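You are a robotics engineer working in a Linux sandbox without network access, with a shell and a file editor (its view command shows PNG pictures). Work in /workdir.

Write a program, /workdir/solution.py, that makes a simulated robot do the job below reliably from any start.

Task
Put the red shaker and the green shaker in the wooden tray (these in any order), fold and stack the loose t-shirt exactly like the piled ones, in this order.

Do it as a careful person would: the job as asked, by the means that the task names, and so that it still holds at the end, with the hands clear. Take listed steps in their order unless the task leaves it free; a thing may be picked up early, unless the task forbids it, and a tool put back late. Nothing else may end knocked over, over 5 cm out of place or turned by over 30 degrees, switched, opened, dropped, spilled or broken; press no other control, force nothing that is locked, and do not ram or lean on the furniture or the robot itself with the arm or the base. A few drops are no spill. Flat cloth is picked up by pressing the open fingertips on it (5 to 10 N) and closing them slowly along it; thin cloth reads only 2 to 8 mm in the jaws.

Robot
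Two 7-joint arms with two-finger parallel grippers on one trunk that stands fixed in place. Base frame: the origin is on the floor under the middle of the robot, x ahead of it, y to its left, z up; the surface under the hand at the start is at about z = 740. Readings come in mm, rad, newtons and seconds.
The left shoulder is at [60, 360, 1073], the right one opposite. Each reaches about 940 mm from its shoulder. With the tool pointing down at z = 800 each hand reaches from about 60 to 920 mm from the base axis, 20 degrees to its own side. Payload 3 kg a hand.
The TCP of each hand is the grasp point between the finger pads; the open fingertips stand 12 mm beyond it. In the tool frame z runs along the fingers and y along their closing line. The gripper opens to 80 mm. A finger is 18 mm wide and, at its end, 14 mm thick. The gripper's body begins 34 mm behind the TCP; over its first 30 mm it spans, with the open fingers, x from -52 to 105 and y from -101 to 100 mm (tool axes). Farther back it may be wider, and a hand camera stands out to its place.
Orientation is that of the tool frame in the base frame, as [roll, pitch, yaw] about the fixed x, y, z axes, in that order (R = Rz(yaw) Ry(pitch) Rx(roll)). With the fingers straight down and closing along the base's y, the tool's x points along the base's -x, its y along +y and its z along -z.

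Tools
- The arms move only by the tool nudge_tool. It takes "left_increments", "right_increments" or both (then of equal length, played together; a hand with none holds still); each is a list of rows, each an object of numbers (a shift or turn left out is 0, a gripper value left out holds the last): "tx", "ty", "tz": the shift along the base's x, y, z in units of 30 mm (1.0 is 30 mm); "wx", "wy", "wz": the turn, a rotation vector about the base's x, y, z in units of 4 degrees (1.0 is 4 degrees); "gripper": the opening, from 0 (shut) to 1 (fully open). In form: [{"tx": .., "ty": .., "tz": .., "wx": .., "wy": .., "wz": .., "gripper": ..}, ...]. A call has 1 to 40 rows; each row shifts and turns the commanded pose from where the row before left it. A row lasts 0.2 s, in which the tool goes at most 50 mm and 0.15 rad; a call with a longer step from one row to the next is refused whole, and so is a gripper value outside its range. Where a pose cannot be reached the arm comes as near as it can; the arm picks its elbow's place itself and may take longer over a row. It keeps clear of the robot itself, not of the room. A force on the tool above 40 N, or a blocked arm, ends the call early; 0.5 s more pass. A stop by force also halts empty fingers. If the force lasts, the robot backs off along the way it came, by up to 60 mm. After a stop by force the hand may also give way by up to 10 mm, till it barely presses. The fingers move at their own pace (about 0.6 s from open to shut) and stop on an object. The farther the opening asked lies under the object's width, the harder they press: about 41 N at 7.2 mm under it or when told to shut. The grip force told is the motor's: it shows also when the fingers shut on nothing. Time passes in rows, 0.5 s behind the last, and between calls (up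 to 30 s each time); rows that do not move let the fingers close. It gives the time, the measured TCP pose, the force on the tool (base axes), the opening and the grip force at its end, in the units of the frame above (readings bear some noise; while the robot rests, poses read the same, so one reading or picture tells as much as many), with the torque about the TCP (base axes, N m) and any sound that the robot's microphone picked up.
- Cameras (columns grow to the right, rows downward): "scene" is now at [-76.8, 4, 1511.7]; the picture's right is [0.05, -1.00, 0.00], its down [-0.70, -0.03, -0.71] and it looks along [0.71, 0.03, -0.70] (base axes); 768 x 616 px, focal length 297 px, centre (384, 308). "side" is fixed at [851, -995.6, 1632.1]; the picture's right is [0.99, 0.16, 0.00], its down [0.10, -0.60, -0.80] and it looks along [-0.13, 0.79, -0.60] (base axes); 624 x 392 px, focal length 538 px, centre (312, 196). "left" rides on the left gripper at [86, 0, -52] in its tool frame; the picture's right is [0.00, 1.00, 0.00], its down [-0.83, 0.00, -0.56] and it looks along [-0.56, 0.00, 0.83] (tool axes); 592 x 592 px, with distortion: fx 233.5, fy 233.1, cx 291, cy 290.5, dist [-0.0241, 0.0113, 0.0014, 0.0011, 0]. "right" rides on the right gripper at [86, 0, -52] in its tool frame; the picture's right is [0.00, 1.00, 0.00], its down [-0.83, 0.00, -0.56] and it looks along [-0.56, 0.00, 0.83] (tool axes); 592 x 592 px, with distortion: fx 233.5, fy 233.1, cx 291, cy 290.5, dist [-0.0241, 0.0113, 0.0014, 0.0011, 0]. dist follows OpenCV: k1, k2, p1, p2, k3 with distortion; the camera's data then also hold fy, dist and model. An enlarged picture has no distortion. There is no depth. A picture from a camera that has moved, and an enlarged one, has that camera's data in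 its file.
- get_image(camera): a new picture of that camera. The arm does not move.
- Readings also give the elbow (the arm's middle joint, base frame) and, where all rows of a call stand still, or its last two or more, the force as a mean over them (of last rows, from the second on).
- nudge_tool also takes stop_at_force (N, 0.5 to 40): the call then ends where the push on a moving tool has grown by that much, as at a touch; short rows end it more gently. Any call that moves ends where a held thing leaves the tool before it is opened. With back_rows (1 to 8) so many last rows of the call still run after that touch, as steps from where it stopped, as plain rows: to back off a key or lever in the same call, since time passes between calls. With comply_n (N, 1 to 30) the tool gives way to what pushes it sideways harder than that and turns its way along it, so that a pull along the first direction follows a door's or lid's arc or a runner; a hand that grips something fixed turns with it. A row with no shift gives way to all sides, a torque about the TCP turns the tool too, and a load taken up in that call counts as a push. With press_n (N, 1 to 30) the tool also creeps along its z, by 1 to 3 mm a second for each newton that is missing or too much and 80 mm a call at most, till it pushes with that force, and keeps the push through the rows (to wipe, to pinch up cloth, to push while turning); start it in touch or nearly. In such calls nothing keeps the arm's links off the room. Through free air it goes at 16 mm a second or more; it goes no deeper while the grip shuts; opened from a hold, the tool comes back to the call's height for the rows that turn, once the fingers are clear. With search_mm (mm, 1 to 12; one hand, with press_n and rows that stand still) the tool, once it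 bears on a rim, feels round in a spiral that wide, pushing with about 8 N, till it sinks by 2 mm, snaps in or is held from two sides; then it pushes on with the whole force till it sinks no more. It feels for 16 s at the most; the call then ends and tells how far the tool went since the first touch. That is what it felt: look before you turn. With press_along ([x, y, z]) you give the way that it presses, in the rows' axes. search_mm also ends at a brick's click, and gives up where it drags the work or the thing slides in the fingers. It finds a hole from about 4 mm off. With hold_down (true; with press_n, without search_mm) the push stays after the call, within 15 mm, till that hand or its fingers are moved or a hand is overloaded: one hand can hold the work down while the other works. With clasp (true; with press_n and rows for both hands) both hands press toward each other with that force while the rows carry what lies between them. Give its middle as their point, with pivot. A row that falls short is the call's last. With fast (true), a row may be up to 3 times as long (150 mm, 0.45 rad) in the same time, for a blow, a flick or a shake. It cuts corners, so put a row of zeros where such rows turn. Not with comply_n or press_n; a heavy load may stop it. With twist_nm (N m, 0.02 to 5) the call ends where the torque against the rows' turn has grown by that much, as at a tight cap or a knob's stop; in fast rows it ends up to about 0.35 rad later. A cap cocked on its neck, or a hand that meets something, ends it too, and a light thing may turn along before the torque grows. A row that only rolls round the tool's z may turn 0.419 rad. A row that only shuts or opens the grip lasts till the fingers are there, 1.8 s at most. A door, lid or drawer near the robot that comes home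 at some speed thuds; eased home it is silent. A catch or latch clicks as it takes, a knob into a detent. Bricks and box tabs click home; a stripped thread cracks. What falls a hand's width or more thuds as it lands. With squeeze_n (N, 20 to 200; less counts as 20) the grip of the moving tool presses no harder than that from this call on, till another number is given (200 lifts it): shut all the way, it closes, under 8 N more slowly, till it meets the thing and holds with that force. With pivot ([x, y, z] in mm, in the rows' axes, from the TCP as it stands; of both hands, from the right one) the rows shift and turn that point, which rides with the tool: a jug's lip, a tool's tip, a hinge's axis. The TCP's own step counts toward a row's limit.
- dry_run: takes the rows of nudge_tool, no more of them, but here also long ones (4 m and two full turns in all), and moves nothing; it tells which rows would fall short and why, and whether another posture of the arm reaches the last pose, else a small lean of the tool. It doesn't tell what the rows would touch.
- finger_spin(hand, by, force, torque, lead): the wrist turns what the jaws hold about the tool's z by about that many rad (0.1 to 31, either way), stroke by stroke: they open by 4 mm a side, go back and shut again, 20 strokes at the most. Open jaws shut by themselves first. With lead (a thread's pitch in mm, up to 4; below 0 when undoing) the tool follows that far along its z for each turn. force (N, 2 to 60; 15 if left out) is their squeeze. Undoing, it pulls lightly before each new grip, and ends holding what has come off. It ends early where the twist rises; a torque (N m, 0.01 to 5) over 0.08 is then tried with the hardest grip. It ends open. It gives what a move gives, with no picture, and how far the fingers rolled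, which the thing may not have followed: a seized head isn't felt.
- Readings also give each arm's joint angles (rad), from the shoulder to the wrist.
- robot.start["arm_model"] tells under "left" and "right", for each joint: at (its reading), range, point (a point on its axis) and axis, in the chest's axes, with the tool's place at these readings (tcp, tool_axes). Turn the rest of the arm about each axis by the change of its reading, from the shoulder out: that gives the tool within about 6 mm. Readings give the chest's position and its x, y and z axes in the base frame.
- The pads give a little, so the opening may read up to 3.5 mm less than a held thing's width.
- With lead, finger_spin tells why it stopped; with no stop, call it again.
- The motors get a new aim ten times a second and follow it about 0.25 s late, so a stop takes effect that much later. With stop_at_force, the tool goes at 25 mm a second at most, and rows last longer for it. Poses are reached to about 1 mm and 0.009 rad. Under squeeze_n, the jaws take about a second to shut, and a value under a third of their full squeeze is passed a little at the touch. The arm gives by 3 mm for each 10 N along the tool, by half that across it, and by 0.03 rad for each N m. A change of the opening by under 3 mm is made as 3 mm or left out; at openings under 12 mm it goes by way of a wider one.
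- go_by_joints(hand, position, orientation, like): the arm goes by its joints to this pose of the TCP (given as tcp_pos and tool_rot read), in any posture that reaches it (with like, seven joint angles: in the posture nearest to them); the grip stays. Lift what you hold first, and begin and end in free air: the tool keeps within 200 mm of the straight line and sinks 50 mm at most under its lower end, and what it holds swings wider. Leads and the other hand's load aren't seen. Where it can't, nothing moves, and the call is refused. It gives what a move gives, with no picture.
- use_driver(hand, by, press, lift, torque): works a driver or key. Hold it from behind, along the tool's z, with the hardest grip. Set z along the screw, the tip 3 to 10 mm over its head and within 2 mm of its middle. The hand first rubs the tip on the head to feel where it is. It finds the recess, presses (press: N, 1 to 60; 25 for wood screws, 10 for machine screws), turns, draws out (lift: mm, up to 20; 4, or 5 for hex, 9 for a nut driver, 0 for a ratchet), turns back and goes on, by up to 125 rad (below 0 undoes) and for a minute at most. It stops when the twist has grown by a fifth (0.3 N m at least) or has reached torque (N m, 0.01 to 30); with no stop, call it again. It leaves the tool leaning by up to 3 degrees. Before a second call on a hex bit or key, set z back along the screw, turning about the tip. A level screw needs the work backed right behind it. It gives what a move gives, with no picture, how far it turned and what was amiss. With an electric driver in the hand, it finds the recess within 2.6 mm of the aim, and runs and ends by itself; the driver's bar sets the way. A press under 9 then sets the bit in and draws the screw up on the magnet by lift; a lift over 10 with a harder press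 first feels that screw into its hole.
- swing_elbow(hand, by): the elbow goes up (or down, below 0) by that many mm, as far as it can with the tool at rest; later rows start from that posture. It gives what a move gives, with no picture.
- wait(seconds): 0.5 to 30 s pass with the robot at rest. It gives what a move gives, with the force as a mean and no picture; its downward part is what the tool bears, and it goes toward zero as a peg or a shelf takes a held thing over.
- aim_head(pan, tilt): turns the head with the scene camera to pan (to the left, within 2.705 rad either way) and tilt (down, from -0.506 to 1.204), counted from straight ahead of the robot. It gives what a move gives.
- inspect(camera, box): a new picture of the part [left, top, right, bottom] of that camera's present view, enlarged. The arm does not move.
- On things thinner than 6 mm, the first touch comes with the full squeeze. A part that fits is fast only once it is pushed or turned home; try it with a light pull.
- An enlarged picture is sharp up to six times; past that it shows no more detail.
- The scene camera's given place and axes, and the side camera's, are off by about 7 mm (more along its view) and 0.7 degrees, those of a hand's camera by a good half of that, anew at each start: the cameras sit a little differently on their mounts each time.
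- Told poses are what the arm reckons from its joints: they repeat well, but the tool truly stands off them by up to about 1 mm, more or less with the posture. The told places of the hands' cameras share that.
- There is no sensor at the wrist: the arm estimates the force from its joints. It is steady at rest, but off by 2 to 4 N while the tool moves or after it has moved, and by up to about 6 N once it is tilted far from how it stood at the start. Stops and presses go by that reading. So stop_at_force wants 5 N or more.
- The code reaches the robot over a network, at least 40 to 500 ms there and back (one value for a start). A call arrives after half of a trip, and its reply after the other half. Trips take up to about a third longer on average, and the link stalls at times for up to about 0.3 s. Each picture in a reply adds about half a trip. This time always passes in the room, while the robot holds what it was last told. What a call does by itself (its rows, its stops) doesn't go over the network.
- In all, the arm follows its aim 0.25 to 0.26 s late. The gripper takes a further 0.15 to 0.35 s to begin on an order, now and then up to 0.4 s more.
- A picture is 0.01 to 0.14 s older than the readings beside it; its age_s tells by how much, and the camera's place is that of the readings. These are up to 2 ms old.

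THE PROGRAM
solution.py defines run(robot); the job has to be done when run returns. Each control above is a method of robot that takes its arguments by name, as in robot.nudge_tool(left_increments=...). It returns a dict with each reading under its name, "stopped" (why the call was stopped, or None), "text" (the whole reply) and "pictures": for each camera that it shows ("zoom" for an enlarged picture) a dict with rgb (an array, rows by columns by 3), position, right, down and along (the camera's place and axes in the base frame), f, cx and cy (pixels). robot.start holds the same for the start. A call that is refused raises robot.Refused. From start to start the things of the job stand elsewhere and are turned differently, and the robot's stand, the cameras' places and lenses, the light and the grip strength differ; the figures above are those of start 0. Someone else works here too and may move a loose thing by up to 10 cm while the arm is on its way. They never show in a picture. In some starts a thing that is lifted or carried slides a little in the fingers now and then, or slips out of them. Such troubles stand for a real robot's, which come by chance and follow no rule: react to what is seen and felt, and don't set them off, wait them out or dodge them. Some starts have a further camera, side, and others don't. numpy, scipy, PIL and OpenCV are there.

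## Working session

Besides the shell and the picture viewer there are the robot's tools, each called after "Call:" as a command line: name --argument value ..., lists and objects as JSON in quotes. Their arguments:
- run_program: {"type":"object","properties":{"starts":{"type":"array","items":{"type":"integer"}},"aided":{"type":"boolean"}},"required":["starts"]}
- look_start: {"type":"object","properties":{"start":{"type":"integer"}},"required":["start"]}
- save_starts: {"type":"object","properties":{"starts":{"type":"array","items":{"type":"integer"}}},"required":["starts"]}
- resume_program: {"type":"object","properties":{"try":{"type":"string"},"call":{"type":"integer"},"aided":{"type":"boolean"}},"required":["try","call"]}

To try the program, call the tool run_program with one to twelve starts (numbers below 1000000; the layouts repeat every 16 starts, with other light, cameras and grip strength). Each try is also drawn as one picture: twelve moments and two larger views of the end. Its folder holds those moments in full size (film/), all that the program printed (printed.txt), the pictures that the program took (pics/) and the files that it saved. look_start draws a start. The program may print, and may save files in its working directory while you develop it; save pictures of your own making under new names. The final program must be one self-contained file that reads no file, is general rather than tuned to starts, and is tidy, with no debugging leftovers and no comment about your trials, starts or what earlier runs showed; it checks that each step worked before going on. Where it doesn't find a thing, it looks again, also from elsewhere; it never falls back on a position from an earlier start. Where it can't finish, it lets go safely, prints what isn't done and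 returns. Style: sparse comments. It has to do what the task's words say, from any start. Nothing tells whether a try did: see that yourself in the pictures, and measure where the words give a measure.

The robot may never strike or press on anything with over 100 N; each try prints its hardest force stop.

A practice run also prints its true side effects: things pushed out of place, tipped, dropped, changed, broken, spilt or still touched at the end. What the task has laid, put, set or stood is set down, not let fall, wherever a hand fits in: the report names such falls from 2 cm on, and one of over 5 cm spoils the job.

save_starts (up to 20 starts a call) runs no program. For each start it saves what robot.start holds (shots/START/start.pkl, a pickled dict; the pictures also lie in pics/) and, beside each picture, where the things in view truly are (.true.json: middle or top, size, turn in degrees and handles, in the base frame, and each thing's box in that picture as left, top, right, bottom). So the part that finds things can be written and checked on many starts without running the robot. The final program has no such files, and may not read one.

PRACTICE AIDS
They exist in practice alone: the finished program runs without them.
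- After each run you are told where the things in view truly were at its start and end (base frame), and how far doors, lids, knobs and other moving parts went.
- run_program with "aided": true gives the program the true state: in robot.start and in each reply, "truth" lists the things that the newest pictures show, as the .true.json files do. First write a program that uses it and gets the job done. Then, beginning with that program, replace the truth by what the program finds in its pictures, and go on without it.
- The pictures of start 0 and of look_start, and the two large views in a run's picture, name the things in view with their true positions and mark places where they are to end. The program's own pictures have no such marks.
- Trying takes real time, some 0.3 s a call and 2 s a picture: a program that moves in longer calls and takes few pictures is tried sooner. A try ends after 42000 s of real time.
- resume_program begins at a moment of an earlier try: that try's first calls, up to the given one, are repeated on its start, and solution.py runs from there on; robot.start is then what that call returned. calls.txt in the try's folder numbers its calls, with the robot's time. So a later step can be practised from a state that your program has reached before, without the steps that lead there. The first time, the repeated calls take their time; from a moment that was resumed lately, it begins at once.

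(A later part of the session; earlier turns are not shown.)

```bash
cd /workdir; cat src/a_core.py src/a2_calib.py
```

```text
"""Puts two egg shakers in a tray, then spreads, folds and stacks a t-shirt."""
import copy
import math
import re
import pickle, time  # DEV

import cv2
import numpy as np
from scipy import ndimage, optimize, spatial
from scipy.spatial.transform import Rotation

HANDS = ('left', 'right')
SIDE = {'left': 1.0, 'right': -1.0}
OTHER = {'left': 'right', 'right': 'left'}
FINGERTIP = 12.0
FULL_OPENING = 80.0
ROW_TIME, ROW_SHIFT, ROW_TURN = 0.2, 48.0, 0.145
ARM_LENGTH, HAND_LENGTH, WRIST_OFFSET = 719.0, 207.0, 88.0
COMPASS = np.array([(math.cos(a), math.sin(a)) for a in np.linspace(0, 2 * math.pi, 48, endpoint=False)])
HAND_CAMERA = (86.0, 0.0, -52.0)
HAND_HULL = np.array([(x, y, z) for x in (-52, 45) for y in (-101, -50, 0, 50, 101) for z in (-34, -110)]
                     + [(x, y, z) for x, z in ((85, -34), (108, -50), (108, -80)) for y in (-25, 25)]
                     + [(x, y, -280) for x in (-60, 60) for y in (-60, 60)], float)


class Trouble(Exception):
    """A step did not work out."""


def unit(v):
    v = np.asarray(v, float)
    return v / max(np.linalg.norm(v), 1e-9)


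def heading(angle):
    return np.array([math.cos(angle), math.sin(angle)])


def angle_of(v):
    return math.atan2(v[1], v[0])


def leftward(v):
    return np.array([-v[1], v[0]])


def wrap(angle, period=2 * math.pi):
    return (angle + period / 2) % period - period / 2


def pose(xy, z, yaw=0.0, lean=(0.0, 0.0)):
    """Fingers down, closing along y turned by yaw, then leant so that they point towards lean (rad)."""
    return np.array([xy[0], xy[1], z, yaw, lean[0], lean[1]], float)


def shifted(p, xy=(0.0, 0.0), z=0.0):
    return p + np.array([xy[0], xy[1], z, 0.0, 0.0, 0.0])


def rotation(p):
    return (Rotation.from_rotvec([p[5], -p[4], 0.0]) * Rotation.from_euler('z', p[3])
            * Rotation.from_euler('y', math.pi))


# ---------------------------------------------------------------- arms

class Arms:
    """Plays paths of poses on both arms and keeps track of what they were told."""

    def __init__(self, robot):
        self.robot = robot
        self.state = dict(robot.start)
        chest = np.array(self.state['chest position'])
        self.shoulder = {h: chest + np.array(robot.start['arm_model'][h]['point'][0]) for h in HANDS}
        self.aim = {h: self.measured(h, 0.0) for h in HANDS}
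        self.mounts = {}

    def note(self, reply):
        self.state.update(reply)
        return reply

    def opening(self, hand):
        return self.state[hand + '_opening']

    def force(self, hand):
        return np.array(self.state[hand + '_wrist_force'])

    def measured(self, hand, near_yaw):
        turn = Rotation.from_euler('xyz', self.state[hand + '_tool_rot'])
        along = turn.apply([0, 0, 1])
        lean = unit(along[:2]) * math.acos(np.clip(-along[2], -1, 1))
        upright = Rotation.from_rotvec([lean[1], -lean[0], 0.0]).inv() * turn
        yaw = near_yaw + wrap(angle_of(upright.apply([-1, 0, 0])) - near_yaw)
        tcp = self.state[hand + '_tcp_pos']
        return pose(tcp, tcp[2], yaw, lean)

    def bearing(self, hand, xy):
        return angle_of(np.asarray(xy[:2]) - self.shoulder[hand][:2])

    def slack(self, hand, p):
        """By how many mm the arm is longer than it needs to be for this pose."""
        along = rotation(p).apply([0, 0, 1])
        back = self.shoulder[hand] - (p[:3] - HAND_LENGTH * along)
        wrist = back - WRIST_OFFSET * unit(back - (back @ along) * along)
        return ARM_LENGTH - np.linalg.norm(wrist)

    def yaw_near(self, hand, xy, yaw, wanted, period=math.pi):
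        """The yaw equal to the given one (modulo period) that the wrist allows, nearest to the wanted."""
        middle = self.bearing(hand, xy) - SIDE[hand] * 0.785
        options = [middle + wrap(yaw - middle, period) + k * period for k in (-1, 0, 1)]
        return min(options, key=lambda y: abs(y - wanted) + 100 * max(0.0, abs(y - middle) - 2.6))

    def plan(self, steps):
        """Cuts steps into steps of one row. A step holds poses under 'left' and 'right',
        openings (mm) under 'grip', and a 'speed' or a number of 'rows'."""
        now = {h: self.aim[h] for h in HANDS if any(h in s or h in s.get('grip', ()) for s in steps)}
        path = []
        for step in steps:
            goal = {h: step.get(h, p) for h, p in now.items()}
            shift = max(np.linalg.norm(goal[h][:3] - p[:3]) for h, p in now.items())
            per_row = min(ROW_SHIFT, step.get('speed', math.inf) * ROW_TIME)
            count = max(step.get('rows', 1), math.ceil(shift / per_row - 1e-6))
            count = max(count, math.ceil(max(np.abs(goal[h] - p)[3:].max() for h, p in now.items()) / ROW_TURN - 1e-6))
            while max(self.row_turn(p, goal[h], count) for h, p in now.items()) > ROW_TURN + 0.003:
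                count += 1
            for k in range(1, count + 1):
                path.append({h: p + (goal[h] - p) * k / count for h, p in now.items()})
            path[-count]['grip'] = step.get('grip', {})
            now = goal
        return path

    def rows(self, path):
        rows = {}
        for hand in (h for h in HANDS if h in path[0]):
            poses = [self.aim[hand]] + [step[hand] for step in path]
            rows[hand + '_increments'] = [self.row(a, b) for a, b in zip(poses, poses[1:])]
            for row, step in zip(rows[hand + '_increments'], path):
                if hand in step.get('grip', ()):
                    row['gripper'] = min(1.0, step['grip'][hand] / FULL_OPENING)
        return rows

    def feasible(self, *steps):
        try:
            text = self.robot.dry_run(**self.rows(self.plan(steps)[:40]))['text']
        except self.robot.Refused:
            return False
        log('dry', text[:300])  # DEV
        return 'short by' not in text

    def arrived(self, hand, p, within=5.0):
        found = self.measured(hand, p[3])
        return np.linalg.norm(found[:3] - p[:3]) < within and np.abs(found[3:] - p[3:]).max() < within / 50

    def play(self, *steps, **options):
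        """Gives the reason if the robot stopped on the way. Past a row that falls short, it goes on."""
        path = self.plan(steps)
        while path:
            lead = self.plan(path[:1])
            part = (lead + path[1:])[:40]
            reply = self.note(self.robot.nudge_tool(**self.rows(part), **options))
            short = re.search(r'as far as the arm can: rows? (\d+)', reply['text'])
            done = min(int(short.group(1)), len(part)) if short else len(part)
            for hand in (h for h in HANDS if h in part[0]):
                told = part[done - 1][hand]
                if short or reply['stopped'] or np.abs(told - self.measured(hand, told[3]))[:3].max() > 6: log(hand, 'told', told, 'off', self.measured(hand, told[3]) - told, (reply['stopped'] or '')[:110], [l[60:] for l in reply['text'].split('\n') if 'reach' in l and hand in l[:6]])  # DEV
                astray = short or reply['stopped'] or 'press_n' in options
                self.aim[hand] = self.measured(hand, told[3]) if astray else told
            if reply['stopped']:
                return reply['stopped']
            path = path[max(1, done - len(lead) + 1):]
        return None

    def posture(self, hand, p, splay):
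        """Roughly the joint angles for a pose with the elbow up, swung outward by splay."""
        bearing, reach = self.bearing(hand, p), np.linalg.norm(p[:2] - self.shoulder[hand][:2])
        upright = [-SIDE[hand] * bearing, np.interp(reach, [360, 800], [-0.6, 0.8]), 0.0,
                   np.interp(reach, [360, 560, 800], [2.5, 2.1, 1.0]), 0.0, 1.1, SIDE[hand] * (p[3] - bearing)]
        return upright + splay * np.array([1.15, 0.0, -1.0, 0.0, -0.65, 0.0, 0.55])

    def travel(self, hand, p, splay=0.0):
        """Goes to a pose in free air by the joints, which leaves them room for the moves that follow."""
        try:
            self.note(self.robot.go_by_joints(hand=hand, position=p[:3].tolist(),
                                              orientation=rotation(p).as_euler('xyz').tolist(),
                                              like=self.posture(hand, p, splay).tolist()))
        except self.robot.Refused as e:
            log('travel refused', hand, p, e)  # DEV
            self.play({hand: p})
            return
        log('travel', hand, p, np.array(self.state[hand + '_joint angles']), self.state['stopped'] or '', self.measured(hand, p[3]) - p)  # DEV
        self.aim[hand] = p if self.arrived(hand, p, 3) else self.measured(hand, p[3])

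    @staticmethod
    def row(a, b):
        turn = np.degrees((rotation(b) * rotation(a).inv()).as_rotvec()) / 4
        values = [*((b[:3] - a[:3]) / 30), *turn]
        return {k: float(v) for k, v in zip(('tx', 'ty', 'tz', 'wx', 'wy', 'wz'), values) if abs(v) > 1e-7}

    @staticmethod
    def row_turn(a, b, count):
        turns = [rotation(a + (b - a) * k / count) for k in range(count + 1)]
        return max((q * p.inv()).magnitude() for p, q in zip(turns, turns[1:]))

    def picture(self, camera, box=None):
        if box is None:
            reply = self.robot.get_image(camera=camera)
        else:
            reply = self.robot.inspect(camera=camera, box=[int(round(v)) for v in box])
        data = self.note(reply)['pictures'][camera if box is None else 'zoom']
        keep(self, data, camera)  # DEV
        picture = Picture(data)
        if camera in self.mounts:
            picture.origin, picture.axes = picture.corrected(self.mounts[camera])
        return picture


# ---------------------------------------------------------------- pictures

class Picture:
    """A camera picture with its geometry and its colours, balanced on the grey things in it."""

    def __init__(self, data):
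        self.rgb = np.asarray(data['rgb'])
        self.origin = np.array(data['position'], float)
        self.axes = np.array([data['right'], data['down'], data['along']], float)
        self.focal = np.array([data['f'], data.get('fy', data['f'])], float)
        self.centre = np.array([data['cx'], data['cy']], float)
        self.dist = np.array(data.get('dist', [0.0] * 5), float)
        self.size = np.array(self.rgb.shape[1::-1])
        level = np.log(cv2.GaussianBlur(self.rgb.astype(np.float32), (0, 0), 0.8) + 6)
        warm, blueless = level[..., 0] - level[..., 1], level[..., 1] - level[..., 2]
        grey = (np.hypot(warm, blueless) < 0.22) & (self.rgb.max(2) < 235) & (self.rgb.min(2) > 30)
        if grey.sum() > 500:
            warm, blueless = warm - np.median(warm[grey]), blueless - np.median(blueless[grey])
        self.warm, self.blueless, self.light = warm, blueless, level.mean(2)

    def corrected(self, error):
        return self.origin + error[:3] @ self.axes, Rotation.from_rotvec(error[3:]).as_matrix() @ self.axes

    def upright(self):
        """The same picture in a frame in which a plane that faces the robot is level: x up, z towards the robot."""
        turn, picture = np.array([[0, 0, -1], [0, 1, 0], [1, 0, 0]]), copy.copy(self)
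        picture.origin, picture.axes = self.origin @ turn, self.axes @ turn
        return picture

    def colour(self, name):
        a, b = self.warm, self.blueless
        if name == 'red':
            return (a > 0.55) & (b < 0.5 * a - 0.05)
        if name == 'green':
            return (a < -0.25) & (b > 0.15)
        if name == 'yellow':
            glare = np.interp(self.rgb[..., 1], [190, 215, 238, 250], [0.33, 0.22, 0.2, 0.09])
            return (b - a > glare) & (a > -0.1) & (self.rgb[..., 2] < 228)
        if name == 'print':
            return (a > 0.33) & (b < a + 0.05)
        if name == 'brown':
            return (a > 0.16) & (a < 0.8) & (b > 0.04) & (b < 1.3 * a + 0.1)
        return np.hypot(a, b) < 0.17

    def bend(self, q):
        k1, k2, p1, p2, k3 = self.dist
        x, y = q[..., 0], q[..., 1]
        r = np.minimum(x * x + y * y, 4.0)
        return np.stack([x * k + 2 * p1 * x * y + p2 * (r + 2 * x * x),
                         y * k + p1 * (r + 2 * y * y) + 2 * p2 * x * y], -1)

    def project(self, points):
        local = (np.asarray(points, float) - self.origin) @ self.axes.T
        return self.bend(local[..., :2] / np.maximum(local[..., 2:], 1e-3)) * self.focal + self.centre

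    def rays(self, pixels):
        bent = (np.asarray(pixels, float) - self.centre) / self.focal
        q = bent.copy()
        for _ in range(5):
            q += bent - self.bend(q)
        return np.concatenate([q, np.ones_like(q[..., :1])], -1) @ self.axes

    def on_level(self, pixels, z):
        rays = self.rays(pixels)
        reach = (z - self.origin[2]) / np.minimum(rays[..., 2:], -1e-3)
        return self.origin[:2] + rays[..., :2] * reach

    def onto_level(self, points, z):
        """Where points in space seem to lie on the level z."""
        away = np.asarray(points, float) - self.origin
        return self.origin[:2] + away[..., :2] * (z - self.origin[2]) / away[..., 2:]

    def box_round(self, points):
        pixels = self.project(points)
        return [*np.clip(pixels.min(0), 0, self.size - 9), *np.clip(pixels.max(0), 8, self.size - 1)]

    def blobs(self, mask, z, least=20):
        """The outlines of a mask's patches, in the picture and on the level z."""
        mask = cv2.morphologyEx(mask.astype(np.uint8), cv2.MORPH_OPEN, np.ones((3, 3), np.uint8))
        found = cv2.findContours(mask, cv2.RETR_EXTERNAL, cv2.CHAIN_APPROX_NONE)[0]
        return [Blob(self, c[:, 0], z) for c in found if cv2.contourArea(c) >= least]


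class Blob:
    def __init__(self, picture, pixels, z):
        self.picture, self.pixels, self.z = picture, pixels, z
        self.outline = picture.on_level(pixels, z)
        points = self.outline.astype(np.float32)
        moments = cv2.moments(points)
        self.area = max(abs(moments['m00']), 1e-6)
        self.centre = np.array([moments['m10'], moments['m01']]) / (moments['m00'] or 1e-6)
        self.solidity = self.area / max(cv2.contourArea(cv2.convexHull(points)), 1e-6)
        self.whole = bool(pixels.min() > 0 and (pixels.max(0) < picture.size - 1).all())

    def filled(self):
        mask = np.zeros(self.picture.rgb.shape[:2], np.uint8)
        return cv2.fillPoly(mask, [self.pixels], 1)

    def share_inside(self, mask):
        hull = cv2.fillPoly(np.zeros(mask.shape, np.uint8), [cv2.convexHull(self.pixels)], 1)
        return mask[hull > 0].mean()

    def share_around(self, mask):
        inner = cv2.dilate(self.filled(), np.ones((7, 7), np.uint8))
        return mask[cv2.dilate(inner, np.ones((7, 7), np.uint8)) > inner].mean()

    def misfit(self, points):
        """By how much the hull of points in space seems to stand out from the outline, all round."""
        return (self.picture.onto_level(points, self.z) @ COMPASS.T).max(0) - (self.outline @ COMPASS.T).max(0)

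    def fit(self, model, guess):
        """Fits the hull of model(parameters) to the outline; gives them and the misfit."""
        result = optimize.least_squares(lambda v: self.misfit(model(v)), guess, loss='soft_l1', f_scale=1.5,
                                        max_nfev=40)
        return result.x, float(np.sqrt(np.mean(result.fun ** 2)))


def placed(local, xy, angle, z=0.0):
    """Points given along and across a direction, put at xy."""
    local = np.asarray(local, float)
    world = local.copy()
    world[..., :2] = xy + local[..., :1] * heading(angle) + local[..., 1:2] * leftward(heading(angle))
    world[..., 2:] += z
    return world


def relative(points, xy, angle):
    away = np.asarray(points, float)[..., :2] - xy
    return np.stack([away @ heading(angle), away @ leftward(heading(angle))], -1)


# ---------------------------------------------------------------- camera calibration

class Grid:
    """A map of a level surface, x along its rows' index and y along its columns'."""

    def __init__(self, low, high, cell):
        self.low, self.cell = np.asarray(low, float), cell
        self.shape = tuple(np.ceil((np.asarray(high) - low) / cell).astype(int))
        self.xy = self.place(np.stack(np.indices(self.shape), -1))

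    def place(self, index):
        return self.low + np.asarray(index) * self.cell

    def index(self, xy):
        return (np.asarray(xy)[..., :2] - self.low) / self.cell

    def points(self, z):
        return np.dstack([self.xy, np.full(self.shape, z)])

    def sample(self, picture, image, z):
        pixels = picture.project(self.points(z)).astype(np.float32)
        return cv2.remap(image.astype(np.float32), pixels[..., 0], pixels[..., 1], cv2.INTER_LINEAR)

    def at(self, image, xy, outside=0.0):
        index = np.moveaxis(self.index(xy), -1, 0)
        return ndimage.map_coordinates(image, index, np.float32, order=1, cval=outside)

    def fill(self, polygon):
        corners = np.round(self.index(polygon)[:, ::-1] * 16).astype(np.int32)
        return cv2.fillPoly(np.zeros(self.shape, np.uint8), [corners], 1, shift=4) > 0


def texture_map(picture, grid, z, on_hand):
    """The picture's fine texture seen from above, and where it can be trusted."""
    usable = np.ones(picture.light.shape, np.float32)
    if on_hand:
        usable[int(picture.centre[1] + 0.22 * picture.focal[1]):] = 0
    away = grid.points(z) - picture.origin
    steep = -away[..., 2] > 0.5 * np.linalg.norm(away, axis=-1)
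    valid = (grid.sample(picture, usable, z) > 0.99) & steep & (away @ picture.axes[2] > 50)
    light = grid.sample(picture, picture.light, z)
    fine = cv2.GaussianBlur(light, (0, 0), 0.8) - cv2.GaussianBlur(light, (0, 0), 4)
    return fine, cv2.erode(valid.astype(np.uint8), np.ones((31, 31), np.uint8), borderValue=0)


def matches(grid, first, second, half=12, search=22):
    """Places of the same small patches in two texture maps."""
    (a, valid_a), (b, valid_b) = first, second
    both = valid_a & valid_b
    rim = half + search + 1
    both[:rim] = both[-rim:] = both[:, :rim] = both[:, -rim:] = 0
    corners = cv2.goodFeaturesToTrack(np.tanh(a * 25), 70, 0.02, 14, mask=both, blockSize=9)
    pairs = []
    for j, i in [] if corners is None else corners[:, 0].astype(int):
        patch = a[i - half:i + half + 1, j - half:j + half + 1]
        area = b[i - rim + 1:i + rim, j - rim + 1:j + rim]
        score = cv2.matchTemplate(area, patch, cv2.TM_CCOEFF_NORMED)
        k, m = np.unravel_index(score.argmax(), score.shape)
        if score[k, m] < 0.7 or not (0 < k < 2 * search and 0 < m < 2 * search):
            continue
        lines = score[k - 1:k + 2, m], score[k, m - 1:m + 2]
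        fraction = [0.5 * (s[0] - s[2]) / min(s[0] - 2 * s[1] + s[2], -1e-6) for s in lines]
        pairs.append([grid.place([i, j]), grid.place(np.array([i + k, j + m]) - search + fraction)])
    return np.array(pairs).reshape(-1, 2, 2)


def calibrate(views, grid, table):
    """Each camera's mounting error (mm and rad, in its own axes), from rays that have to meet."""
    names = sorted({name for name, _ in views})
    maps = [texture_map(p, grid, table, name in HANDS) for name, p in views]
    which, local = [], []
    for i in range(len(views)):
        for j in range(i):
            for pair in matches(grid, maps[i], maps[j]):
                which.append((i, j))
                local.append([views[k][1].axes @ unit(np.append(xy, table) - views[k][1].origin)
                              for k, xy in zip((i, j), pair)])
    if len(which) < 40:
        return {}
    which, local = np.array(which), np.array(local)
    spread = np.array([[3.0, 3.0, 4.0, 0.006, 0.006, 0.006] if n in HANDS else [7, 7, 10, 0.012, 0.012, 0.012]
                       for n in names])

    def gaps(v):
        errors = v.reshape(-1, 6) * spread
        frames = [p.corrected(errors[names.index(name)]) for name, p in views]
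        origins, axes = np.array([f[0] for f in frames])[which], np.array([f[1] for f in frames])[which]
        rays = np.einsum('nki,nkij->nkj', local, axes)
        hits = origins[..., :2] + rays[..., :2] * (table - origins[..., 2:]) / rays[..., 2:]
        across = np.cross(rays[:, 0], rays[:, 1])
        across /= np.linalg.norm(across, axis=1, keepdims=True)
        return np.sum((origins[:, 0] - origins[:, 1]) * across, 1), hits[:, 0] - hits[:, 1]

    v = np.zeros(spread.size)
    for scale, level in ((6, 0), (3, 0), (1.5, 0), (1, 3), (0.7, 2), (0.7, 1.2), (0.7, 1.2)):
        gap, offset = gaps(v)
        meet = 1 / (1 + (gap / scale) ** 2)
        flat = 1 / (1 + np.sum(offset ** 2, 1) / level ** 2) if level else np.zeros(len(gap))

        def residuals(x):
            gap, offset = gaps(x)
            return np.concatenate([meet * gap / 1.5, (flat[:, None] * offset / 2).ravel(), x])

        v = optimize.least_squares(residuals, v, max_nfev=4).x
    gap, offset = gaps(v); log('calib', len(gap), 'meet', (np.abs(gap) < 1).sum(), 'flat', (np.linalg.norm(offset, axis=1) < 1.5).sum(), v)  # DEV
    return dict(zip(names, v.reshape(-1, 6) * spread))
```

```bash
cd /workdir; cat src/f_shirt.py
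```

```text
# ---------------------------------------------------------------- the shirt

HANG = 520.0
HOLD_SPAN = 383.0
SMALL_BITE = 26.0


class ShirtStep:
    """Spreads the shirt, lays it face up on both its sides with the collar to the right, and folds it onto the pile.
    Along the shirt, the left hand holds the hem and the right hand the shoulder."""

    def __init__(self, bench, tray):
        self.bench, self.arms, self.cloth = bench, bench.arms, Cloth(bench, tray)
        self.pile = self.cloth.pile
        self.length = 2 * self.pile.half[0] + COLLAR_RISE + V.get('longer', 15)
        # The shoulders unroll a little on the way to the pile, so they are folded in further.
        self.widths = {'left': 2 * self.pile.half[1] + V.get('hem', 2), 'right': 2 * self.pile.half[1] - V.get('shoulder', 18)}
        self.expected, self.pushed = None, 0.0
        log('pile', self.pile.centre, self.pile.angle, self.pile.half, self.pile.height, 'room', self.right(), self.cloth.left, 'mark', self.pile.mark)  # DEV

    def right(self):
        return self.pile.outline()[:, 1].max()

    def run(self):
        holds = 0
        for _ in range(V.get('rounds', 28)):
            shape = self.find()
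            fit = fit_pattern(shape)
            show(fit, 'any')  # DEV
            as_left = self.expected is not None and math.dist(fit.origin, self.expected) < 90
            hold = holds < 5 and fit.score > (480 if as_left else 600) and self.side_hold(fit)
            self.expected, holds = None, holds + 1 if hold else 0
            if not hold:
                self.spread(shape, fit)
            elif self.lay_from_side(*hold) and self.stack():
                return self.push_back()
            self.put_down()
        raise Trouble('the t-shirt could not be folded neatly')

    def find(self):
        cloth = self.cloth
        for _ in range(3):
            shape = cloth.look() or cloth.look(above=self.free_middle())
            if shape:
                return shape
            self.take_off_pile()
            self.put_down()
        raise Trouble('the loose t-shirt was not found')

    def free_middle(self):
        return np.array([max(self.bench.front + 180, 520), (self.right() + self.cloth.left) / 2 - 40])

    def put_down(self):
        """Lowers what a hand may still hold onto the free table and opens."""
        cloth, arms = self.cloth, self.arms
        holding = [h for h in HANDS if cloth.holds([h])]
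        high = max((arms.aim[h][2] - self.bench.table for h in holding), default=0)
        if high > 55:
            rest = {h: self.bench.parked(h) for h in HANDS if h not in holding}
            arms.play({h: shifted(p, z=max(0.0, self.bench.table + 280 - p[2])) for h, p in arms.aim.items()})
            for height in (max(high, 280), 45):
                arms.play({**rest, **{h: cloth.carrying(h, [*(self.free_middle() + [0, 150 * SIDE[h] * (not rest)]), height],
                                                        -SIDE[h] * NORTH) for h in holding}})
        shut = [h for h in HANDS if arms.opening(h) < 25]
        if shut:
            cloth.let_go(hands=shut)

    def first_hold(self, shape, fit):
        """Where the left hand takes the shirt: by a shoulder if one shows, else by an end that stands out."""
        places = []
        if fit.score > 600:
            places = [(fit.site((392, k * 75)), heading(fit.angle)) for k in (1, -1) if fit.seen((415, k * 75), 40) > 0.7]
        shape = self.cloth.footprint(shape) or shape
        tips = sorted(shape.tips(), key=lambda t: 0.4 * t[0][1] - np.linalg.norm(t[0] - shape.centre))
        log('tips', [t[0].round() for t in tips], 'shoulders', len(places))  # DEV
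        places += [(xy - 22 * way, way) for xy, way in tips] + [(shape.centre, heading(math.pi))]
        for xy, way in places:
            bearing = self.arms.bearing('left', xy)
            outward = way @ heading(bearing) > 0
            p = self.cloth.touching('left', xy, bearing - math.pi * outward, turns=(0.0, 0.2, 0.4))
            if p is not None:
                return p
        raise Trouble('the t-shirt is out of reach')

    def spread(self, shape, fit):
        """Hangs the shirt from one hand and trails it across the table, then lifts it by both ends and lays it out."""
        cloth, arms, bench = self.cloth, self.arms, self.bench
        if not cloth.pinch({'left': self.first_hold(shape, fit)}, {'left': 50}):
            return
        x, y = max(bench.front + 170, 500), max(self.right() + 45, -330)
        if not cloth.carry({'left': shifted(arms.aim['left'], z=50), 'speed': 130},
                           {'left': cloth.carrying('left', [x, y + HANG + 10, HANG], -NORTH)}, {'rows': 2},
                           {'left': cloth.carrying('left', [x, y, 20], -NORTH), 'speed': 200}, hands=['left']):
            return
        cloth.let_go(opening=40, hands=['left'])
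        trail = cloth.look(12)
        tips = sorted(trail.tips() if trail else [], key=lambda t: math.dist(t[0], (x, y)))
        log('ends', [t[0].round() for t in tips])  # DEV
        options = (cloth.pair_poses({'right': a - 20 * u, 'left': b - 14 * v})
                   for a, u in tips[:2] for b, v in tips[:-3:-1] if math.dist(a, b) > 280)
        poses = next(filter(None, options), None)
        if not poses or not cloth.pinch(poses, {'right': 46, 'left': 40}, 6):
            return
        cloth.join()
        span, end = cloth.span(), np.array([max(bench.front + 330, 715), max(self.right() + 70, -345)])
        while cloth.tray.room(end) > -60:
            end += (0, 10) if end[1] + 630 < cloth.left else (-10, 0)
        end[1] += min(span + 40, 510) / 2
        begin = np.array([max(end[0] - 345, 370), end[1]])
        if not cloth.carry(cloth.level(cloth.middle(), cloth.line, span - 5, 60, speed=150),
                           cloth.level(begin, NORTH, span - 5, 370)):
            return
        arms.play(cloth.level(begin, NORTH, min(span + 50, 510), 370), stop_at_force=5)
        log('taut', span, '->', cloth.span(), hs(arms, *HANDS))  # DEV
        span = 0.96 * cloth.span()
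        if cloth.carry(cloth.level(begin, NORTH, span, 310), {'rows': 1}, cloth.level(end, NORTH, span, 18, speed=200)):
            cloth.let_go((10.0, 0.0), 40)

    def side_hold(self, fit):
        """Poses on one side's fold line at the shoulder and at the hem, or at the hem's corner if that is not flat."""
        options = []
        for k in (1, -1):
            inner, outer = k * self.widths['right'] / 2, k * self.widths['left'] / 2
            hem = Fit(fit.shape, fit.origin, fit.angle, part=(0, k * HEM[1]))
            sites = {'right': fit.site((shoulder_line(inner) - 18, inner)), 'left': hem.place((15, outer))}
            flat = (hem.seen((0, k * 105), 45) > 0.75 and hem.seen((60, k * 155), 60) > 0.6
                    and abs(hem.angle - fit.angle) < 0.3 and abs(math.dist(*sites.values()) - HOLD_SPAN + 5) < 35)
            log('side', k, np.array([fit.seen((405, k * 95), 45), hem.seen((0, k * 105), 45), hem.seen((60, k * 155), 60), hem.angle - fit.angle, math.dist(*sites.values())]), flat)  # DEV
            if not flat:
                corner = fit.place((0, k * HEM[1]))
                tips = [xy - 18 * way for xy, way in fit.shape.tips() if math.dist(xy, corner) < 100]
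                sites['left'] = min(tips, key=lambda xy: math.dist(xy, corner), default=None)
            poses = fit.seen((405, k * 95), 45) > 0.65 and sites['left'] is not None and self.cloth.pair_poses(sites)
            if poses:
                options.append((poses, flat, k == 1))
        return max(options, key=lambda option: option[1:], default=None)

    def lay_from_side(self, poses, flat, far):
        """Lifts the shirt on a fold line. If it hangs well, with the print in front and that side behind,
        folds it on the other side too and gives True; else lays it out for the next hold."""
        cloth, arms, bench = self.cloth, self.arms, self.bench
        bites = cloth.pinch(poses, {'right': SMALL_BITE, 'left': V.get('hem_bite', 44) if flat else 30}, 4, least=1.75)
        if not bites:
            return False
        cloth.join()
        middle, span = cloth.middle(), cloth.span() + 2
        y = max(self.right() + max(55, self.push_needed() + 25), -290) + 232
        edge = max(bench.front + 45, 470)
        height = self.widths['right'] / 2 + SLEEVE[1] + (17 if flat else 32)
        above = np.array([edge + height - self.widths['right'] + V.get('drag', 37), y])
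        if not cloth.carry(cloth.level(middle, cloth.line, span, 50, speed=140),
                           cloth.level((middle + above) / 2, (cloth.line + NORTH) / 2, span, 0.75 * height),
                           cloth.level(above, NORTH, span, height), {'rows': 1}):
            return False
        taut = max(span - 2, HOLD_SPAN) + V.get('tension', 12)
        arms.play(cloth.level(above, NORTH, taut, height, speed=15), {'rows': 2}, stop_at_force=7)
        log('stretched', span - 2, '->', cloth.span(), bites, hs(arms, *HANDS))  # DEV
        span = cloth.span() - 1
        if not cloth.holds():
            return False
        if not (flat and far): self.hangs_well(height)  # DEV
        if flat and far and self.hangs_well(height):
            return self.fold_sides(edge, y, span, bites)
        end = np.array([max(bench.front + 33, 400), y])
        begins = (cloth.level(end + [ahead, 0], NORTH, span, height)
                  for ahead in np.arange(min(height + 30, bench.back - 40 - end[0]), 0, -10))
        begin = next(filter(cloth.reaches, begins), {})
        if cloth.carry(begin, {'rows': 2}, cloth.level(end, NORTH, span, 9, speed=200)):
            cloth.let_go((-22.0, 0.0))
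            self.expected = end + [self.widths['left'] / 2 - 15, span / 2 + 15]
        return False

    def hangs_well(self, height):
        shape = self.cloth.look_hanging()
        if not shape:
            return False
        hem, shoulder = (self.widths[h] / 2 for h in HANDS)
        origin = (self.bench.table + height + 15 - hem, self.cloth.tip('left')[1] + 15)
        fit = Fit(shape, origin, -NORTH, joined(folded_half(hem, shoulder), HALF_PATTERN))
        show(fit, 'hanging')  # DEV
        log('hanging print', len(shape.printed), fit.local(shape.printed.mean(0)) if len(shape.printed) else '', 'holds', fit.local([[self.bench.table + height, self.cloth.tip(h)[1]] for h in HANDS]).round().tolist(), 'beyond %.0f' % fit.beyond.max(), 'low edge', np.array([fit.edge(1, -1, a, a + 50) for a in (10, 90, 170)]))  # DEV
        return len(shape.printed) > 0 and fit.score > V.get('gate', 1100)

    def fold_sides(self, edge, y, span, bites):
        """Lays the hanging side down towards the robot, then the rest back over it, so that it folds at x = edge."""
        ways = {}
        for hand in HANDS:
            w = self.widths[hand] - (bites[hand] - SMALL_BITE) / 2
            way = ((-0.594 * w - 8, 0.655 * w), (-33, w - 35), (5, w - 35), (0.55 * w, 0.45 * w + 5), (w - 5, 12))
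            ways[hand] = [(edge + x, y + SIDE[hand] * span / 2, z) for x, z in way]
        if not self.cloth.carry(*[self.cloth.both(dict(zip(ways, points)), NORTH, speed=150) for points in zip(*ways.values())]):
            return False
        self.cloth.let_go((22.0, 0.0))
        return True

    def find_strip(self):
        """The shirt with both sides folded in, if it is straight and has the print in its middle."""
        shape = self.cloth.look(16)
        if not shape or not len(shape.printed):
            return None
        half = folded_half(self.widths['left'] / 2 + 3, self.widths['right'] / 2)
        fit = max((Fit(shape, shape.centre - 205 * heading(angle), angle, joined(half, half))
                   for angle in -NORTH + np.linspace(-0.3, 0.3, 7)), key=lambda f: f.score)
        show(fit, 'strip')  # DEV
        log('widths', [(a, np.round(fit.edge(1, -1, a, a + 50)), np.round(fit.edge(1, 1, a, a + 50))) for a in range(10, 350, 55)], 'ends', fit.edge(0, -1, -60, 60), fit.edge(0, 1, -60, 60), 'print', fit.local(shape.printed.mean(0)), 'beyond %.0f' % fit.beyond.max())  # DEV
        centred = abs(fit.local(shape.printed.mean(0))[1] - self.pile.mark[1]) < V.get('centred', 25)
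        return fit if centred and fit.score > V.get('strip', 950) and fit.beyond.max() < V.get('beyond', 28) else None

    def over_pile(self, drag, span=135.0, bite=54.0, shift=0.0, higher=0.0):
        """The steps at the beginning and at the end of the lay onto the pile."""
        pile, way, hang = self.pile, heading(self.pile.angle), self.length - bite / 2
        end = pile.centre + shift * leftward(way) - (pile.half[0] + V.get('back', 11.5) - bite / 2) * way
        return (self.cloth.level(end + (hang + drag) * way, pile.angle + NORTH, span, pile.height + hang + 5 + higher, speed=150),
                self.cloth.level(end, pile.angle + NORTH, span, pile.height + V.get('rest', 27), tilt=0.35 * way, speed=130))

    def push_needed(self):
        """How far the pile has to go to the left for both hands to reach over it."""
        for shift in range(0, 250, 10):
            if all(map(self.cloth.reaches, self.over_pile(30, shift=shift))):
                return shift + 10 if shift else 0
        raise Trouble('the pile is out of reach')

    def push_pile(self, shift, lean):
        """Pushes the lowest shirt sideways with the open fingers, and the pile with it."""
        cloth, arms, pile = self.cloth, self.arms, self.pile
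        way = np.sign(shift) * leftward(heading(pile.angle))
        touch = pile.centre - (pile.half[1] + 14) * way
        before, after = (cloth.at('right', [*(touch + go * way), 9], angle_of(-way), lean * way) for go in (-16, abs(shift)))
        self.bench.park()
        arms.travel('right', shifted(before, z=150))
        stop = arms.play({'right': shifted(before, z=75), 'grip': {'right': FULL_OPENING}}) or arms.play({'right': before}, stop_at_force=8)
        if not stop:
            stop = arms.play({'right': after}, stop_at_force=15)
        log('pushed', shift, stop, arms.aim['right'] - after, hs(arms, 'right'))  # DEV
        was, back = pile.centre, shifted(arms.aim['right'], -16 * way)
        pile.centre = was + max(0.0, (cloth.tip('right') - touch) @ way) * way
        arms.play({'right': back, 'speed': 60}, {'right': shifted(back, -30 * way, 150)})
        pile.follow(cloth.patch_at(cloth.from_above(pile.centre), pile.centre), 0.0, 9.0)
        self.pushed += (pile.centre - was) @ leftward(heading(pile.angle))

    def push_back(self):
        for _ in range(3):
            if self.pushed > 30:
                self.push_pile(-self.pushed, 0.72)
        log('pushed back', self.pushed)  # DEV

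    def stack(self):
        """Lifts the strip across its middle and lays it on the pile with the collar's half on top."""
        cloth, arms = self.cloth, self.arms
        fit = self.find_strip()
        if fit: top_view(self, fit.shape.centre)  # DEV
        for _ in range(3):
            if fit and self.push_needed():
                self.push_pile(self.push_needed(), 0.45)
                fit = self.find_strip()
        if not fit or self.push_needed():
            return False
        along = NECK[0] - self.length
        edges = {h: fit.edge(1, SIDE[h], along - 30, along + 30) - SIDE[h] * V.get('inset', 27) for h in HANDS}
        poses = edges['left'] - edges['right'] > 105 and cloth.pair_poses({h: fit.place((along, e)) for h, e in edges.items()})
        bites = poses and cloth.pinch(poses, dict.fromkeys(HANDS, V.get('bite', 54)), 7, least=4.3, press=9, strokes=8)
        if not bites:
            return False
        cloth.join()
        middle, span, way = cloth.middle(), cloth.span() + 9, heading(fit.angle)
        bite = np.mean(list(bites.values()))
        drag = next((d for d in range(V.get('drag2', 50), 0, -5) if cloth.reaches(self.over_pile(d, span, bite)[0])), 0)
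        begin, end = self.over_pile(drag, span, bite)
        peel = [cloth.level(middle + go * way, cloth.line, span, z, speed=speed)
                for go, z, speed in ((0, 40, 100), (50, 140, 150), (130, 205, 150))]
        start = [*(middle + 130 * way), cloth.line]
        goal = [*((begin['left'] + begin['right'])[:2] / 2), self.pile.angle + NORTH]
        turn = [cloth.level(v[:2], v[2], span, self.pile.height + self.length, speed=150) for v in np.linspace(start, goal, 5)[1:-1]]
        log('stacking drag', drag, 'span', span, bites)  # DEV
        if not cloth.carry(*peel, *turn, begin, {'rows': 2}):
            return False
        log('over pile', hs(arms, *HANDS)); zoom(self.bench, 'side', self.pile.centre + [60, 0], 200, (0, 280))  # DEV
        if not cloth.carry(end):
            return False
        log('on pile', hs(arms, *HANDS))  # DEV
        cloth.let_go(-24 * heading(self.pile.angle), 34)
        stack = cloth.measure_pile(self.pile.centre)
        zoom(self.bench, 'scene', self.pile.centre); zoom(self.bench, 'side', self.pile.centre)  # DEV
        if V.get('accept') and not stack: return True  # DEV
        if stack and self.is_neat(stack):
            self.pile = cloth.pile = stack
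            return True
        self.take_off_pile()
        return False

    def is_neat(self, stack):
        """Whether the shirt lies on the pile, flat, with the print in its place and nothing standing out."""
        pile = self.pile
        mark = relative(placed(stack.mark, stack.centre, stack.angle), pile.centre, pile.angle)
        beyond = -stack.blobs[-1].misfit(pile.corners(pile.centre, pile.angle, pile.half))
        log('stack', relative(stack.centre, pile.centre, pile.angle), '%.2f' % (stack.angle - pile.angle), stack.half - pile.half, 'height', stack.height - pile.height, 'mark', mark, mark - pile.mark, 'beyond %.0f' % beyond.max(), beyond[::3].round())  # DEV
        return V.get('accept') or (10 < stack.height - pile.height < 45 and math.dist(mark, pile.mark) < 35 and beyond.max() < 28)

    def take_off_pile(self):
        cloth, pile = self.cloth, self.pile
        xy = pile.centre + 40 * heading(pile.angle)
        p = cloth.touching('right', xy, pile.angle + NORTH, height=pile.height + 8)
        if p is not None and cloth.pinch({'right': p}, {'right': 50}):
            cloth.carry({'right': cloth.carrying('right', [*xy, 470], p[3]), 'speed': 150}, hands=['right'])
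```

```bash
cd /workdir; cat src/e_cloth.py src/z_dev.py
```

```text
# ---------------------------------------------------------------- handling cloth

NORTH = math.pi / 2
NO_LEAN = np.zeros(2)


class Cloth:
    """Looks at the shirt, pinches it, carries it and lets it go. A point is x, y and a height above the table."""

    def __init__(self, bench, tray):
        self.bench, self.arms, self.tray = bench, bench.arms, tray
        self.line, self.twist = NORTH, {'left': -math.pi, 'right': 0.0}
        self.pile = self.find_pile()
        right, self.left = self.measure_room()
        self.grid = Grid((bench.front + 2, right - 150), (bench.back + 20, self.left + 40), 2.0)

    def from_above(self, xy):
        """A picture from a hand's camera straight above a place."""
        arms = self.arms
        hand = min(HANDS, key=lambda h: np.linalg.norm(xy - arms.shoulder[h][:2]))
        outward = arms.bearing(hand, xy)
        p = pose(xy, self.bench.table + 380, outward - SIDE[hand] * 3.0, 0.45 * heading(outward))
        p[:3] -= rotation(p).apply(HAND_CAMERA)
        arms.travel(hand, p)
        arms.play({'grip': {hand: FULL_OPENING}})
        picture = arms.picture(hand)
        arms.travel(hand, self.bench.parked(hand), splay=0.35)
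        return picture

    def find_pile(self):
        xy = self.bench.pile_seen
        for _ in range(3):
            pile = self.measure_pile(xy)
            if pile and (np.abs(pile.half - PILE_HALF) < 15).all():
                return pile
            seen, _ = self.bench.garments(self.bench.overview())
            xy = (seen or pile).centre if seen or pile else xy
        raise Trouble('the pile was not found')

    def measure_pile(self, xy):
        """The pile near a place, from two pictures; None if it or its print does not show."""
        self.bench.park()
        blobs = [self.patch_at(self.from_above(xy + aside), xy) for aside in ((0, 220), (0, 0))]
        return Pile(blobs, self.bench.table) if all(b and len(printed_pixels(b)) > 30 for b in blobs) else None

    def patch_at(self, picture, xy):
        blobs = [b for b in picture.blobs(picture.colour('yellow'), self.bench.table + 35, 100)
                 if b.area > 18000 and np.linalg.norm(b.centre - xy) < 140]
        return min(blobs, key=lambda b: np.linalg.norm(b.centre - xy), default=None)

    def measure_room(self):
        """From where to where along y the table is free beside the pile."""
        bench = self.bench
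        bench.park()
        picture = bench.overview(left=720)
        bench.map_table(picture)
        grid = bench.grid
        cloth = ndimage.binary_dilation(grid.sample(picture, picture.colour('yellow'), bench.table) > 0.5, iterations=15)
        x, y = grid.xy[:, 0, 0], grid.xy[0, :, 1]
        taken = (~(bench.bare | cloth))[(x > bench.front + 40) & (x < bench.front + 320)].mean(0) > 0.1
        right = self.pile.outline()[:, 1].max()
        return right, y[taken & (y > right + 600)].min(initial=right + 750)

    def shadow(self, picture, thing, height, level):
        box = [(a, b, z) for a, b in (thing.half + 16) * [[1, 1], [1, -1], [-1, 1], [-1, -1]] for z in (0, height)]
        seen = picture.onto_level(placed(box, thing.centre, thing.angle, self.bench.table), level)
        return self.grid.fill(cv2.convexHull(seen.astype(np.float32))[:, 0])

    def head_picture(self):
        corners = [[*self.grid.xy[i, j], self.bench.table] for i in (0, -1) for j in (0, -1)]
        corners += [[*xy, self.bench.table] for xy in self.pile.centre + 190 * COMPASS]
        return self.arms.picture('scene', self.bench.head_view.box_round(corners))

    def covered(self, picture, level):
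        mask = self.grid.sample(picture, picture.colour('yellow') | picture.colour('red'), level) > 0.5
        mask &= ~self.shadow(picture, self.pile, self.pile.height + 5, level)
        mask &= ~self.shadow(picture, self.tray, TRAY_HEIGHT + 15, level)
        return tidied(mask)

    def look(self, thickness=6.0, above=None):
        """The loose shirt's silhouette from the head, or from above a place; None if it does not show."""
        self.bench.park()
        picture, level = self.head_picture() if above is None else self.from_above(above), self.bench.table + thickness / 2
        self.pile.follow(self.patch_at(picture, self.pile.centre))
        printed = self.grid.sample(picture, picture.colour('red'), level) > 0.5
        return silhouette(self.grid, self.covered(picture, level), printed)

    def look_hanging(self):
        """The silhouette in the upright plane through both hands."""
        (x, right), left, top = self.tip('right'), self.tip('left')[1], self.arms.aim['left'][2]
        grid = Grid((self.bench.table + 4, right - 90), (top + 30, left + 70), 2.0)
        corners = [[x, grid.xy[i, j, 1], grid.xy[i, j, 0]] for i in (0, -1) for j in (0, -1)]
        picture = self.arms.picture('scene', self.bench.head_view.box_round(corners)).upright()
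        yellow, red = (grid.sample(picture, picture.colour(c), -x) > 0.5 for c in ('yellow', 'red'))
        return silhouette(grid, tidied(yellow | red), red)

    def footprint(self, shape):
        """The silhouette without what only seems covered, behind high folds."""
        bench, arms = self.bench, self.arms
        yaw = arms.bearing('left', shape.centre) - 0.95 * math.pi
        arms.travel('left', bench.leant('left', pose(shape.centre, bench.table + 300, yaw)))
        arms.play({'grip': {'left': FULL_OPENING}})
        picture = arms.picture('left')
        usable = np.ones(picture.light.shape)
        usable[int(picture.centre[1] + 0.22 * picture.focal[1]):] = 0
        bare = ~self.covered(picture, bench.table + 3) & (self.grid.sample(picture, usable, bench.table + 3) > 0.99)
        return silhouette(self.grid, ndimage.binary_opening(shape.mask & ~bare, iterations=2), np.zeros_like(bare))

    def at(self, hand, point, yaw, lean):
        """The pose with the fingertips at a point."""
        p = pose(point, self.bench.touch[hand] + point[2], yaw, lean)
        along = rotation(p).apply([0, 0, 1])
        p[:3] -= FINGERTIP * (along + [0, 0, 1]) - [0, 0, 6 * math.hypot(*along[:2])]
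        return p

    def tip(self, hand):
        p = self.arms.aim[hand]
        return p[:2] + FINGERTIP * rotation(p).apply([0, 0, 1])[:2]

    def span(self):
        return math.dist(self.tip('left'), self.tip('right'))

    def middle(self):
        return (self.tip('left') + self.tip('right')) / 2

    def hits(self, p):
        hull = p[:3] + rotation(p).apply(HAND_HULL)
        floor = np.where(hull[:, 0] > self.bench.front - 15, 8.0, -100.0)
        for thing, height in ((self.pile, self.pile.height + 7), (self.tray, TRAY_HEIGHT + 20)):
            floor[(np.abs(relative(hull, thing.centre, thing.angle)) < thing.half + 12).all(1)] = height
            if (np.abs(relative(p, thing.centre, thing.angle)) < thing.half + 28).all() and p[2] < self.bench.table + height:
                return True
        floor[hull[:, 1] > self.left] = 130
        floor[hull[:, 0] > self.bench.back] = 170
        return bool((hull[:, 2] < self.bench.table + floor).any())

    def carrying(self, hand, point, yaw, lean=NO_LEAN):
        """The pose for holding cloth at a point, leant outward as far as the reach asks and the room allows."""
        outward, p = heading(self.arms.bearing(hand, point)), self.at(hand, point, yaw, lean)
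        for more in np.arange(0.05, 0.9, 0.05):
            further = self.at(hand, point, yaw, lean + more * outward)
            if self.arms.slack(hand, p) >= 12 or self.hits(further) or np.linalg.norm(further[4:]) > 0.95:
                break
            p = further
        return p

    def touching(self, hand, xy, yaw, least=0.0, turns=(0.0, 0.2, -0.2, 0.4, -0.4), height=0.0):
        """A pose with both fingertips down, leant by at least so much towards the yaw; None if there is none."""
        outward = heading(self.arms.bearing(hand, xy))
        options = [(abs(turn) + 0.7 * abs(lean - least) + 3 * askew, turn, lean, askew)
                   for turn in turns for lean in np.arange(-0.6, 0.61, 0.05) for askew in (0.0, 0.08)
                   if lean > least - 0.01 or not least]
        for _, turn, lean, askew in sorted(options):
            across = leftward(heading(yaw + turn))
            p = self.at(hand, [*xy, height], yaw + turn,
                        lean * heading(yaw + turn) + askew * np.sign(across @ outward) * across)
            if self.arms.slack(hand, p) >= 8 and not self.hits(p):
                return p
        return None

    def pair_poses(self, sites):
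        """Poses for pinching at two places, with the fingers closing across the line between them."""
        line = NORTH + wrap(angle_of(sites['left'] - sites['right']) - NORTH)
        close = math.dist(*sites.values()) < 250
        turns = (0.0, 0.12, -0.12) if close else (0.0, 0.2, -0.2, 0.4, -0.4)
        poses = {h: self.touching(h, sites[h], line - math.pi * (h == 'left'), 0.35 * close, turns) for h in HANDS}
        return poses if -0.45 < line < 3.3 and all(p is not None for p in poses.values()) else None

    def pinch(self, poses, openings, thickness=None, least=0.0, press=7, strokes=1):
        """Pinches the cloth, and again more widely where less than the least thickness is caught.
        Gives the openings that took it, or None."""
        arms = self.arms
        crowded = len(poses) == 2 and math.dist(poses['left'][:2], poses['right'][:2]) < 400
        for h, p in poses.items():
            arms.travel(h, shifted(p, (0, 110 * SIDE[h] * crowded), 160))
        way = [{**{h: shifted(p, z=90) for h, p in poses.items()}, 'grip': openings}]
        hands = poses
        for retries in (2, 1, 0):
            if not self.lower(hands, way, thickness):
                return None
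            self.shut({h: openings[h] for h in hands}, press, strokes)
            hands = {h: p for h, p in poses.items() if arms.opening(h) < least}
            if not (hands and retries and self.holds(poses)):
                break
            openings = {h: min(opening + 12 * (h in hands), FULL_OPENING) for h, opening in openings.items()}
            way = [{'grip': dict.fromkeys(hands, 22)}, {h: shifted(p, z=38) for h, p in hands.items()},
                   {'grip': {h: openings[h] for h in hands}}]
        return openings if self.holds(poses) else None

    def lower(self, poses, way, thickness):
        def above(height):
            return {h: shifted(p, z=height) for h, p in poses.items()}

        if thickness is None:
            self.arms.play(*way, above(35))
            self.arms.play(above(-4), stop_at_force=6)
        else:
            self.arms.play(*way, above(thickness + 25), {**above(thickness + 1), 'speed': 60})
        log('down', hs(self.arms, *poses))  # DEV
        off = [self.arms.measured(h, 0.0) - p for h, p in poses.items()]
        return all(np.linalg.norm(d[:2]) < 7 and (thickness is None or d[2] < thickness + 12) for d in off)

    def shut(self, openings, press, strokes):
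        arms = self.arms
        closing = [{'grip': {h: max(13.0, opening * (1 - k / strokes)) for h, opening in openings.items()}}
                   for k in range(1, strokes)]
        arms.play({**{h: arms.aim[h] for h in openings}, 'rows': 4}, *closing, {'grip': dict.fromkeys(openings, 0)},
                  {'rows': 1}, press_n=press, squeeze_n=200 if closing else 60)
        log('shut', hs(arms, *openings))  # DEV

    def holds(self, hands=HANDS):
        return all(0.15 < self.arms.opening(h) < 25 for h in hands)

    def join(self):
        """From here on the hands turn with the line between them."""
        self.line = NORTH + wrap(angle_of(self.tip('left') - self.tip('right')) - NORTH)
        self.twist = {h: self.arms.aim[h][3] - self.line for h in HANDS}

    def both(self, points, line, tilt=NO_LEAN, **more):
        """The step that takes both hands to these points. Close together, they lean away from each other."""
        apart = np.interp(math.dist(points['left'][:2], points['right'][:2]), [190, 280], [0.35, 0.0]) * heading(line)
        return {**{h: self.carrying(h, points[h], line + self.twist[h], tilt - SIDE[h] * apart) for h in HANDS}, **more}

    def level(self, middle, line, span, height, **more):
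        return self.both({h: [*(middle + SIDE[h] * span / 2 * heading(line)), height] for h in HANDS}, line, **more)

    def reaches(self, step):
        return all(self.arms.slack(h, step[h]) >= 6 for h in HANDS if h in step)

    def carry(self, *steps, hands=HANDS, **options):
        """Gives whether the steps were played to their end with the cloth still held."""
        return not self.arms.play(*steps, **options) and self.holds(hands)

    def let_go(self, sweep=(0.0, 0.0), opening=30, hands=HANDS):
        """Opens the fingers and wipes the pinched pleat over in that direction."""
        arms, sweep = self.arms, np.asarray(sweep)
        arms.play({'grip': dict.fromkeys(hands, opening)}, {'rows': 1},
                  {**{h: shifted(arms.aim[h], sweep, 2) for h in hands}, 'speed': 80},
                  {**{h: shifted(arms.aim[h], 1.3 * sweep, 70) for h in hands}, 'speed': 180}, squeeze_n=200)
np.set_printoptions(precision=2, suppress=True, linewidth=200)  # DEV
LOG = []  # DEV
CLOCK = [None, time.time(), 0]  # DEV
def log(*a):  # DEV
    t = CLOCK[0].state['t'] if CLOCK[0] else 0  # DEV
    with open('log.txt', 'a') as f: print('[%.1f|%d]' % (t, time.time() - CLOCK[1]), *a, file=f)  # DEV
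def keep(arms, data, camera):  # DEV
    CLOCK[2] += 1  # DEV
    name = 'p%02d' % CLOCK[2]  # DEV
    cv2.imwrite(name + '.jpg', data['rgb'][..., ::-1], [cv2.IMWRITE_JPEG_QUALITY, 90])  # DEV
    pickle.dump((data, {k: v for k, v in arms.state.items() if k not in ('pictures', 'text', 'arm_model')}, camera, arms.mounts.get(camera)), open(name + '.pkl', 'wb'))  # DEV
    log(name, camera, truth_shirt(arms))  # DEV
def truth_shirt(arms):  # DEV
    for t in arms.state.get('truth') or []:  # DEV
        if t['name'] == 'yellow t-shirt': return {k: (np.array(v).astype(int).tolist() if k != 'lies_open' else v) for k, v in t.items() if k in ('own_corners', 'neck', 'lies_open', 'top_z')}  # DEV
V = {}  # DEV
def hs(arms, *hands):  # DEV
    return ' '.join('%s%s o%.1f f%.0f F%s' % (h[0], np.round(arms.state[h + '_tcp_pos']), arms.opening(h), arms.state[h + '_finger_force'], arms.force(h)) for h in hands)  # DEV
def snap(b, side=False):  # DEV
    a = b.arms  # DEV
    a.picture('scene', b.head_view.box_round([[*(b.middle + [dx, dy]), b.table + dz] for dx in (-230, 250) for dy in (-380, 400) for dz in (0, 330)]))  # DEV
    if side and 'side' in a.robot.start['pictures']: a.picture('side')  # DEV
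def show(fit, name):  # DEV
    pickle.dump((name, fit.place(fit.points), fit.matched, fit.shape.points, fit.score), open('p%02d.fit' % CLOCK[2], 'wb'))  # DEV
    log('fit', name, 'score %.0f' % fit.score, 'origin', fit.origin, 'angle %.0f' % math.degrees(fit.angle), 'matched %.2f' % fit.matched.mean(), 'area %.0f' % (fit.shape.area / 1000))  # DEV
def top_view(step, xy):  # DEV
    step.cloth.from_above(xy)  # DEV
def zoom(b, camera, xy, r=170, z=(0, 60)):  # DEV
    pts = [[*(np.array(xy) + r * d), b.table + h] for d in COMPASS for h in z]  # DEV
    if camera == 'scene': return b.arms.picture('scene', b.head_view.box_round(pts))  # DEV
    if 'side' not in b.arms.robot.start['pictures']: return  # DEV
    if not hasattr(b, 'side_view'): b.side_view = b.arms.picture('side')  # DEV
    b.arms.picture('side', b.side_view.box_round(pts))  # DEV
```

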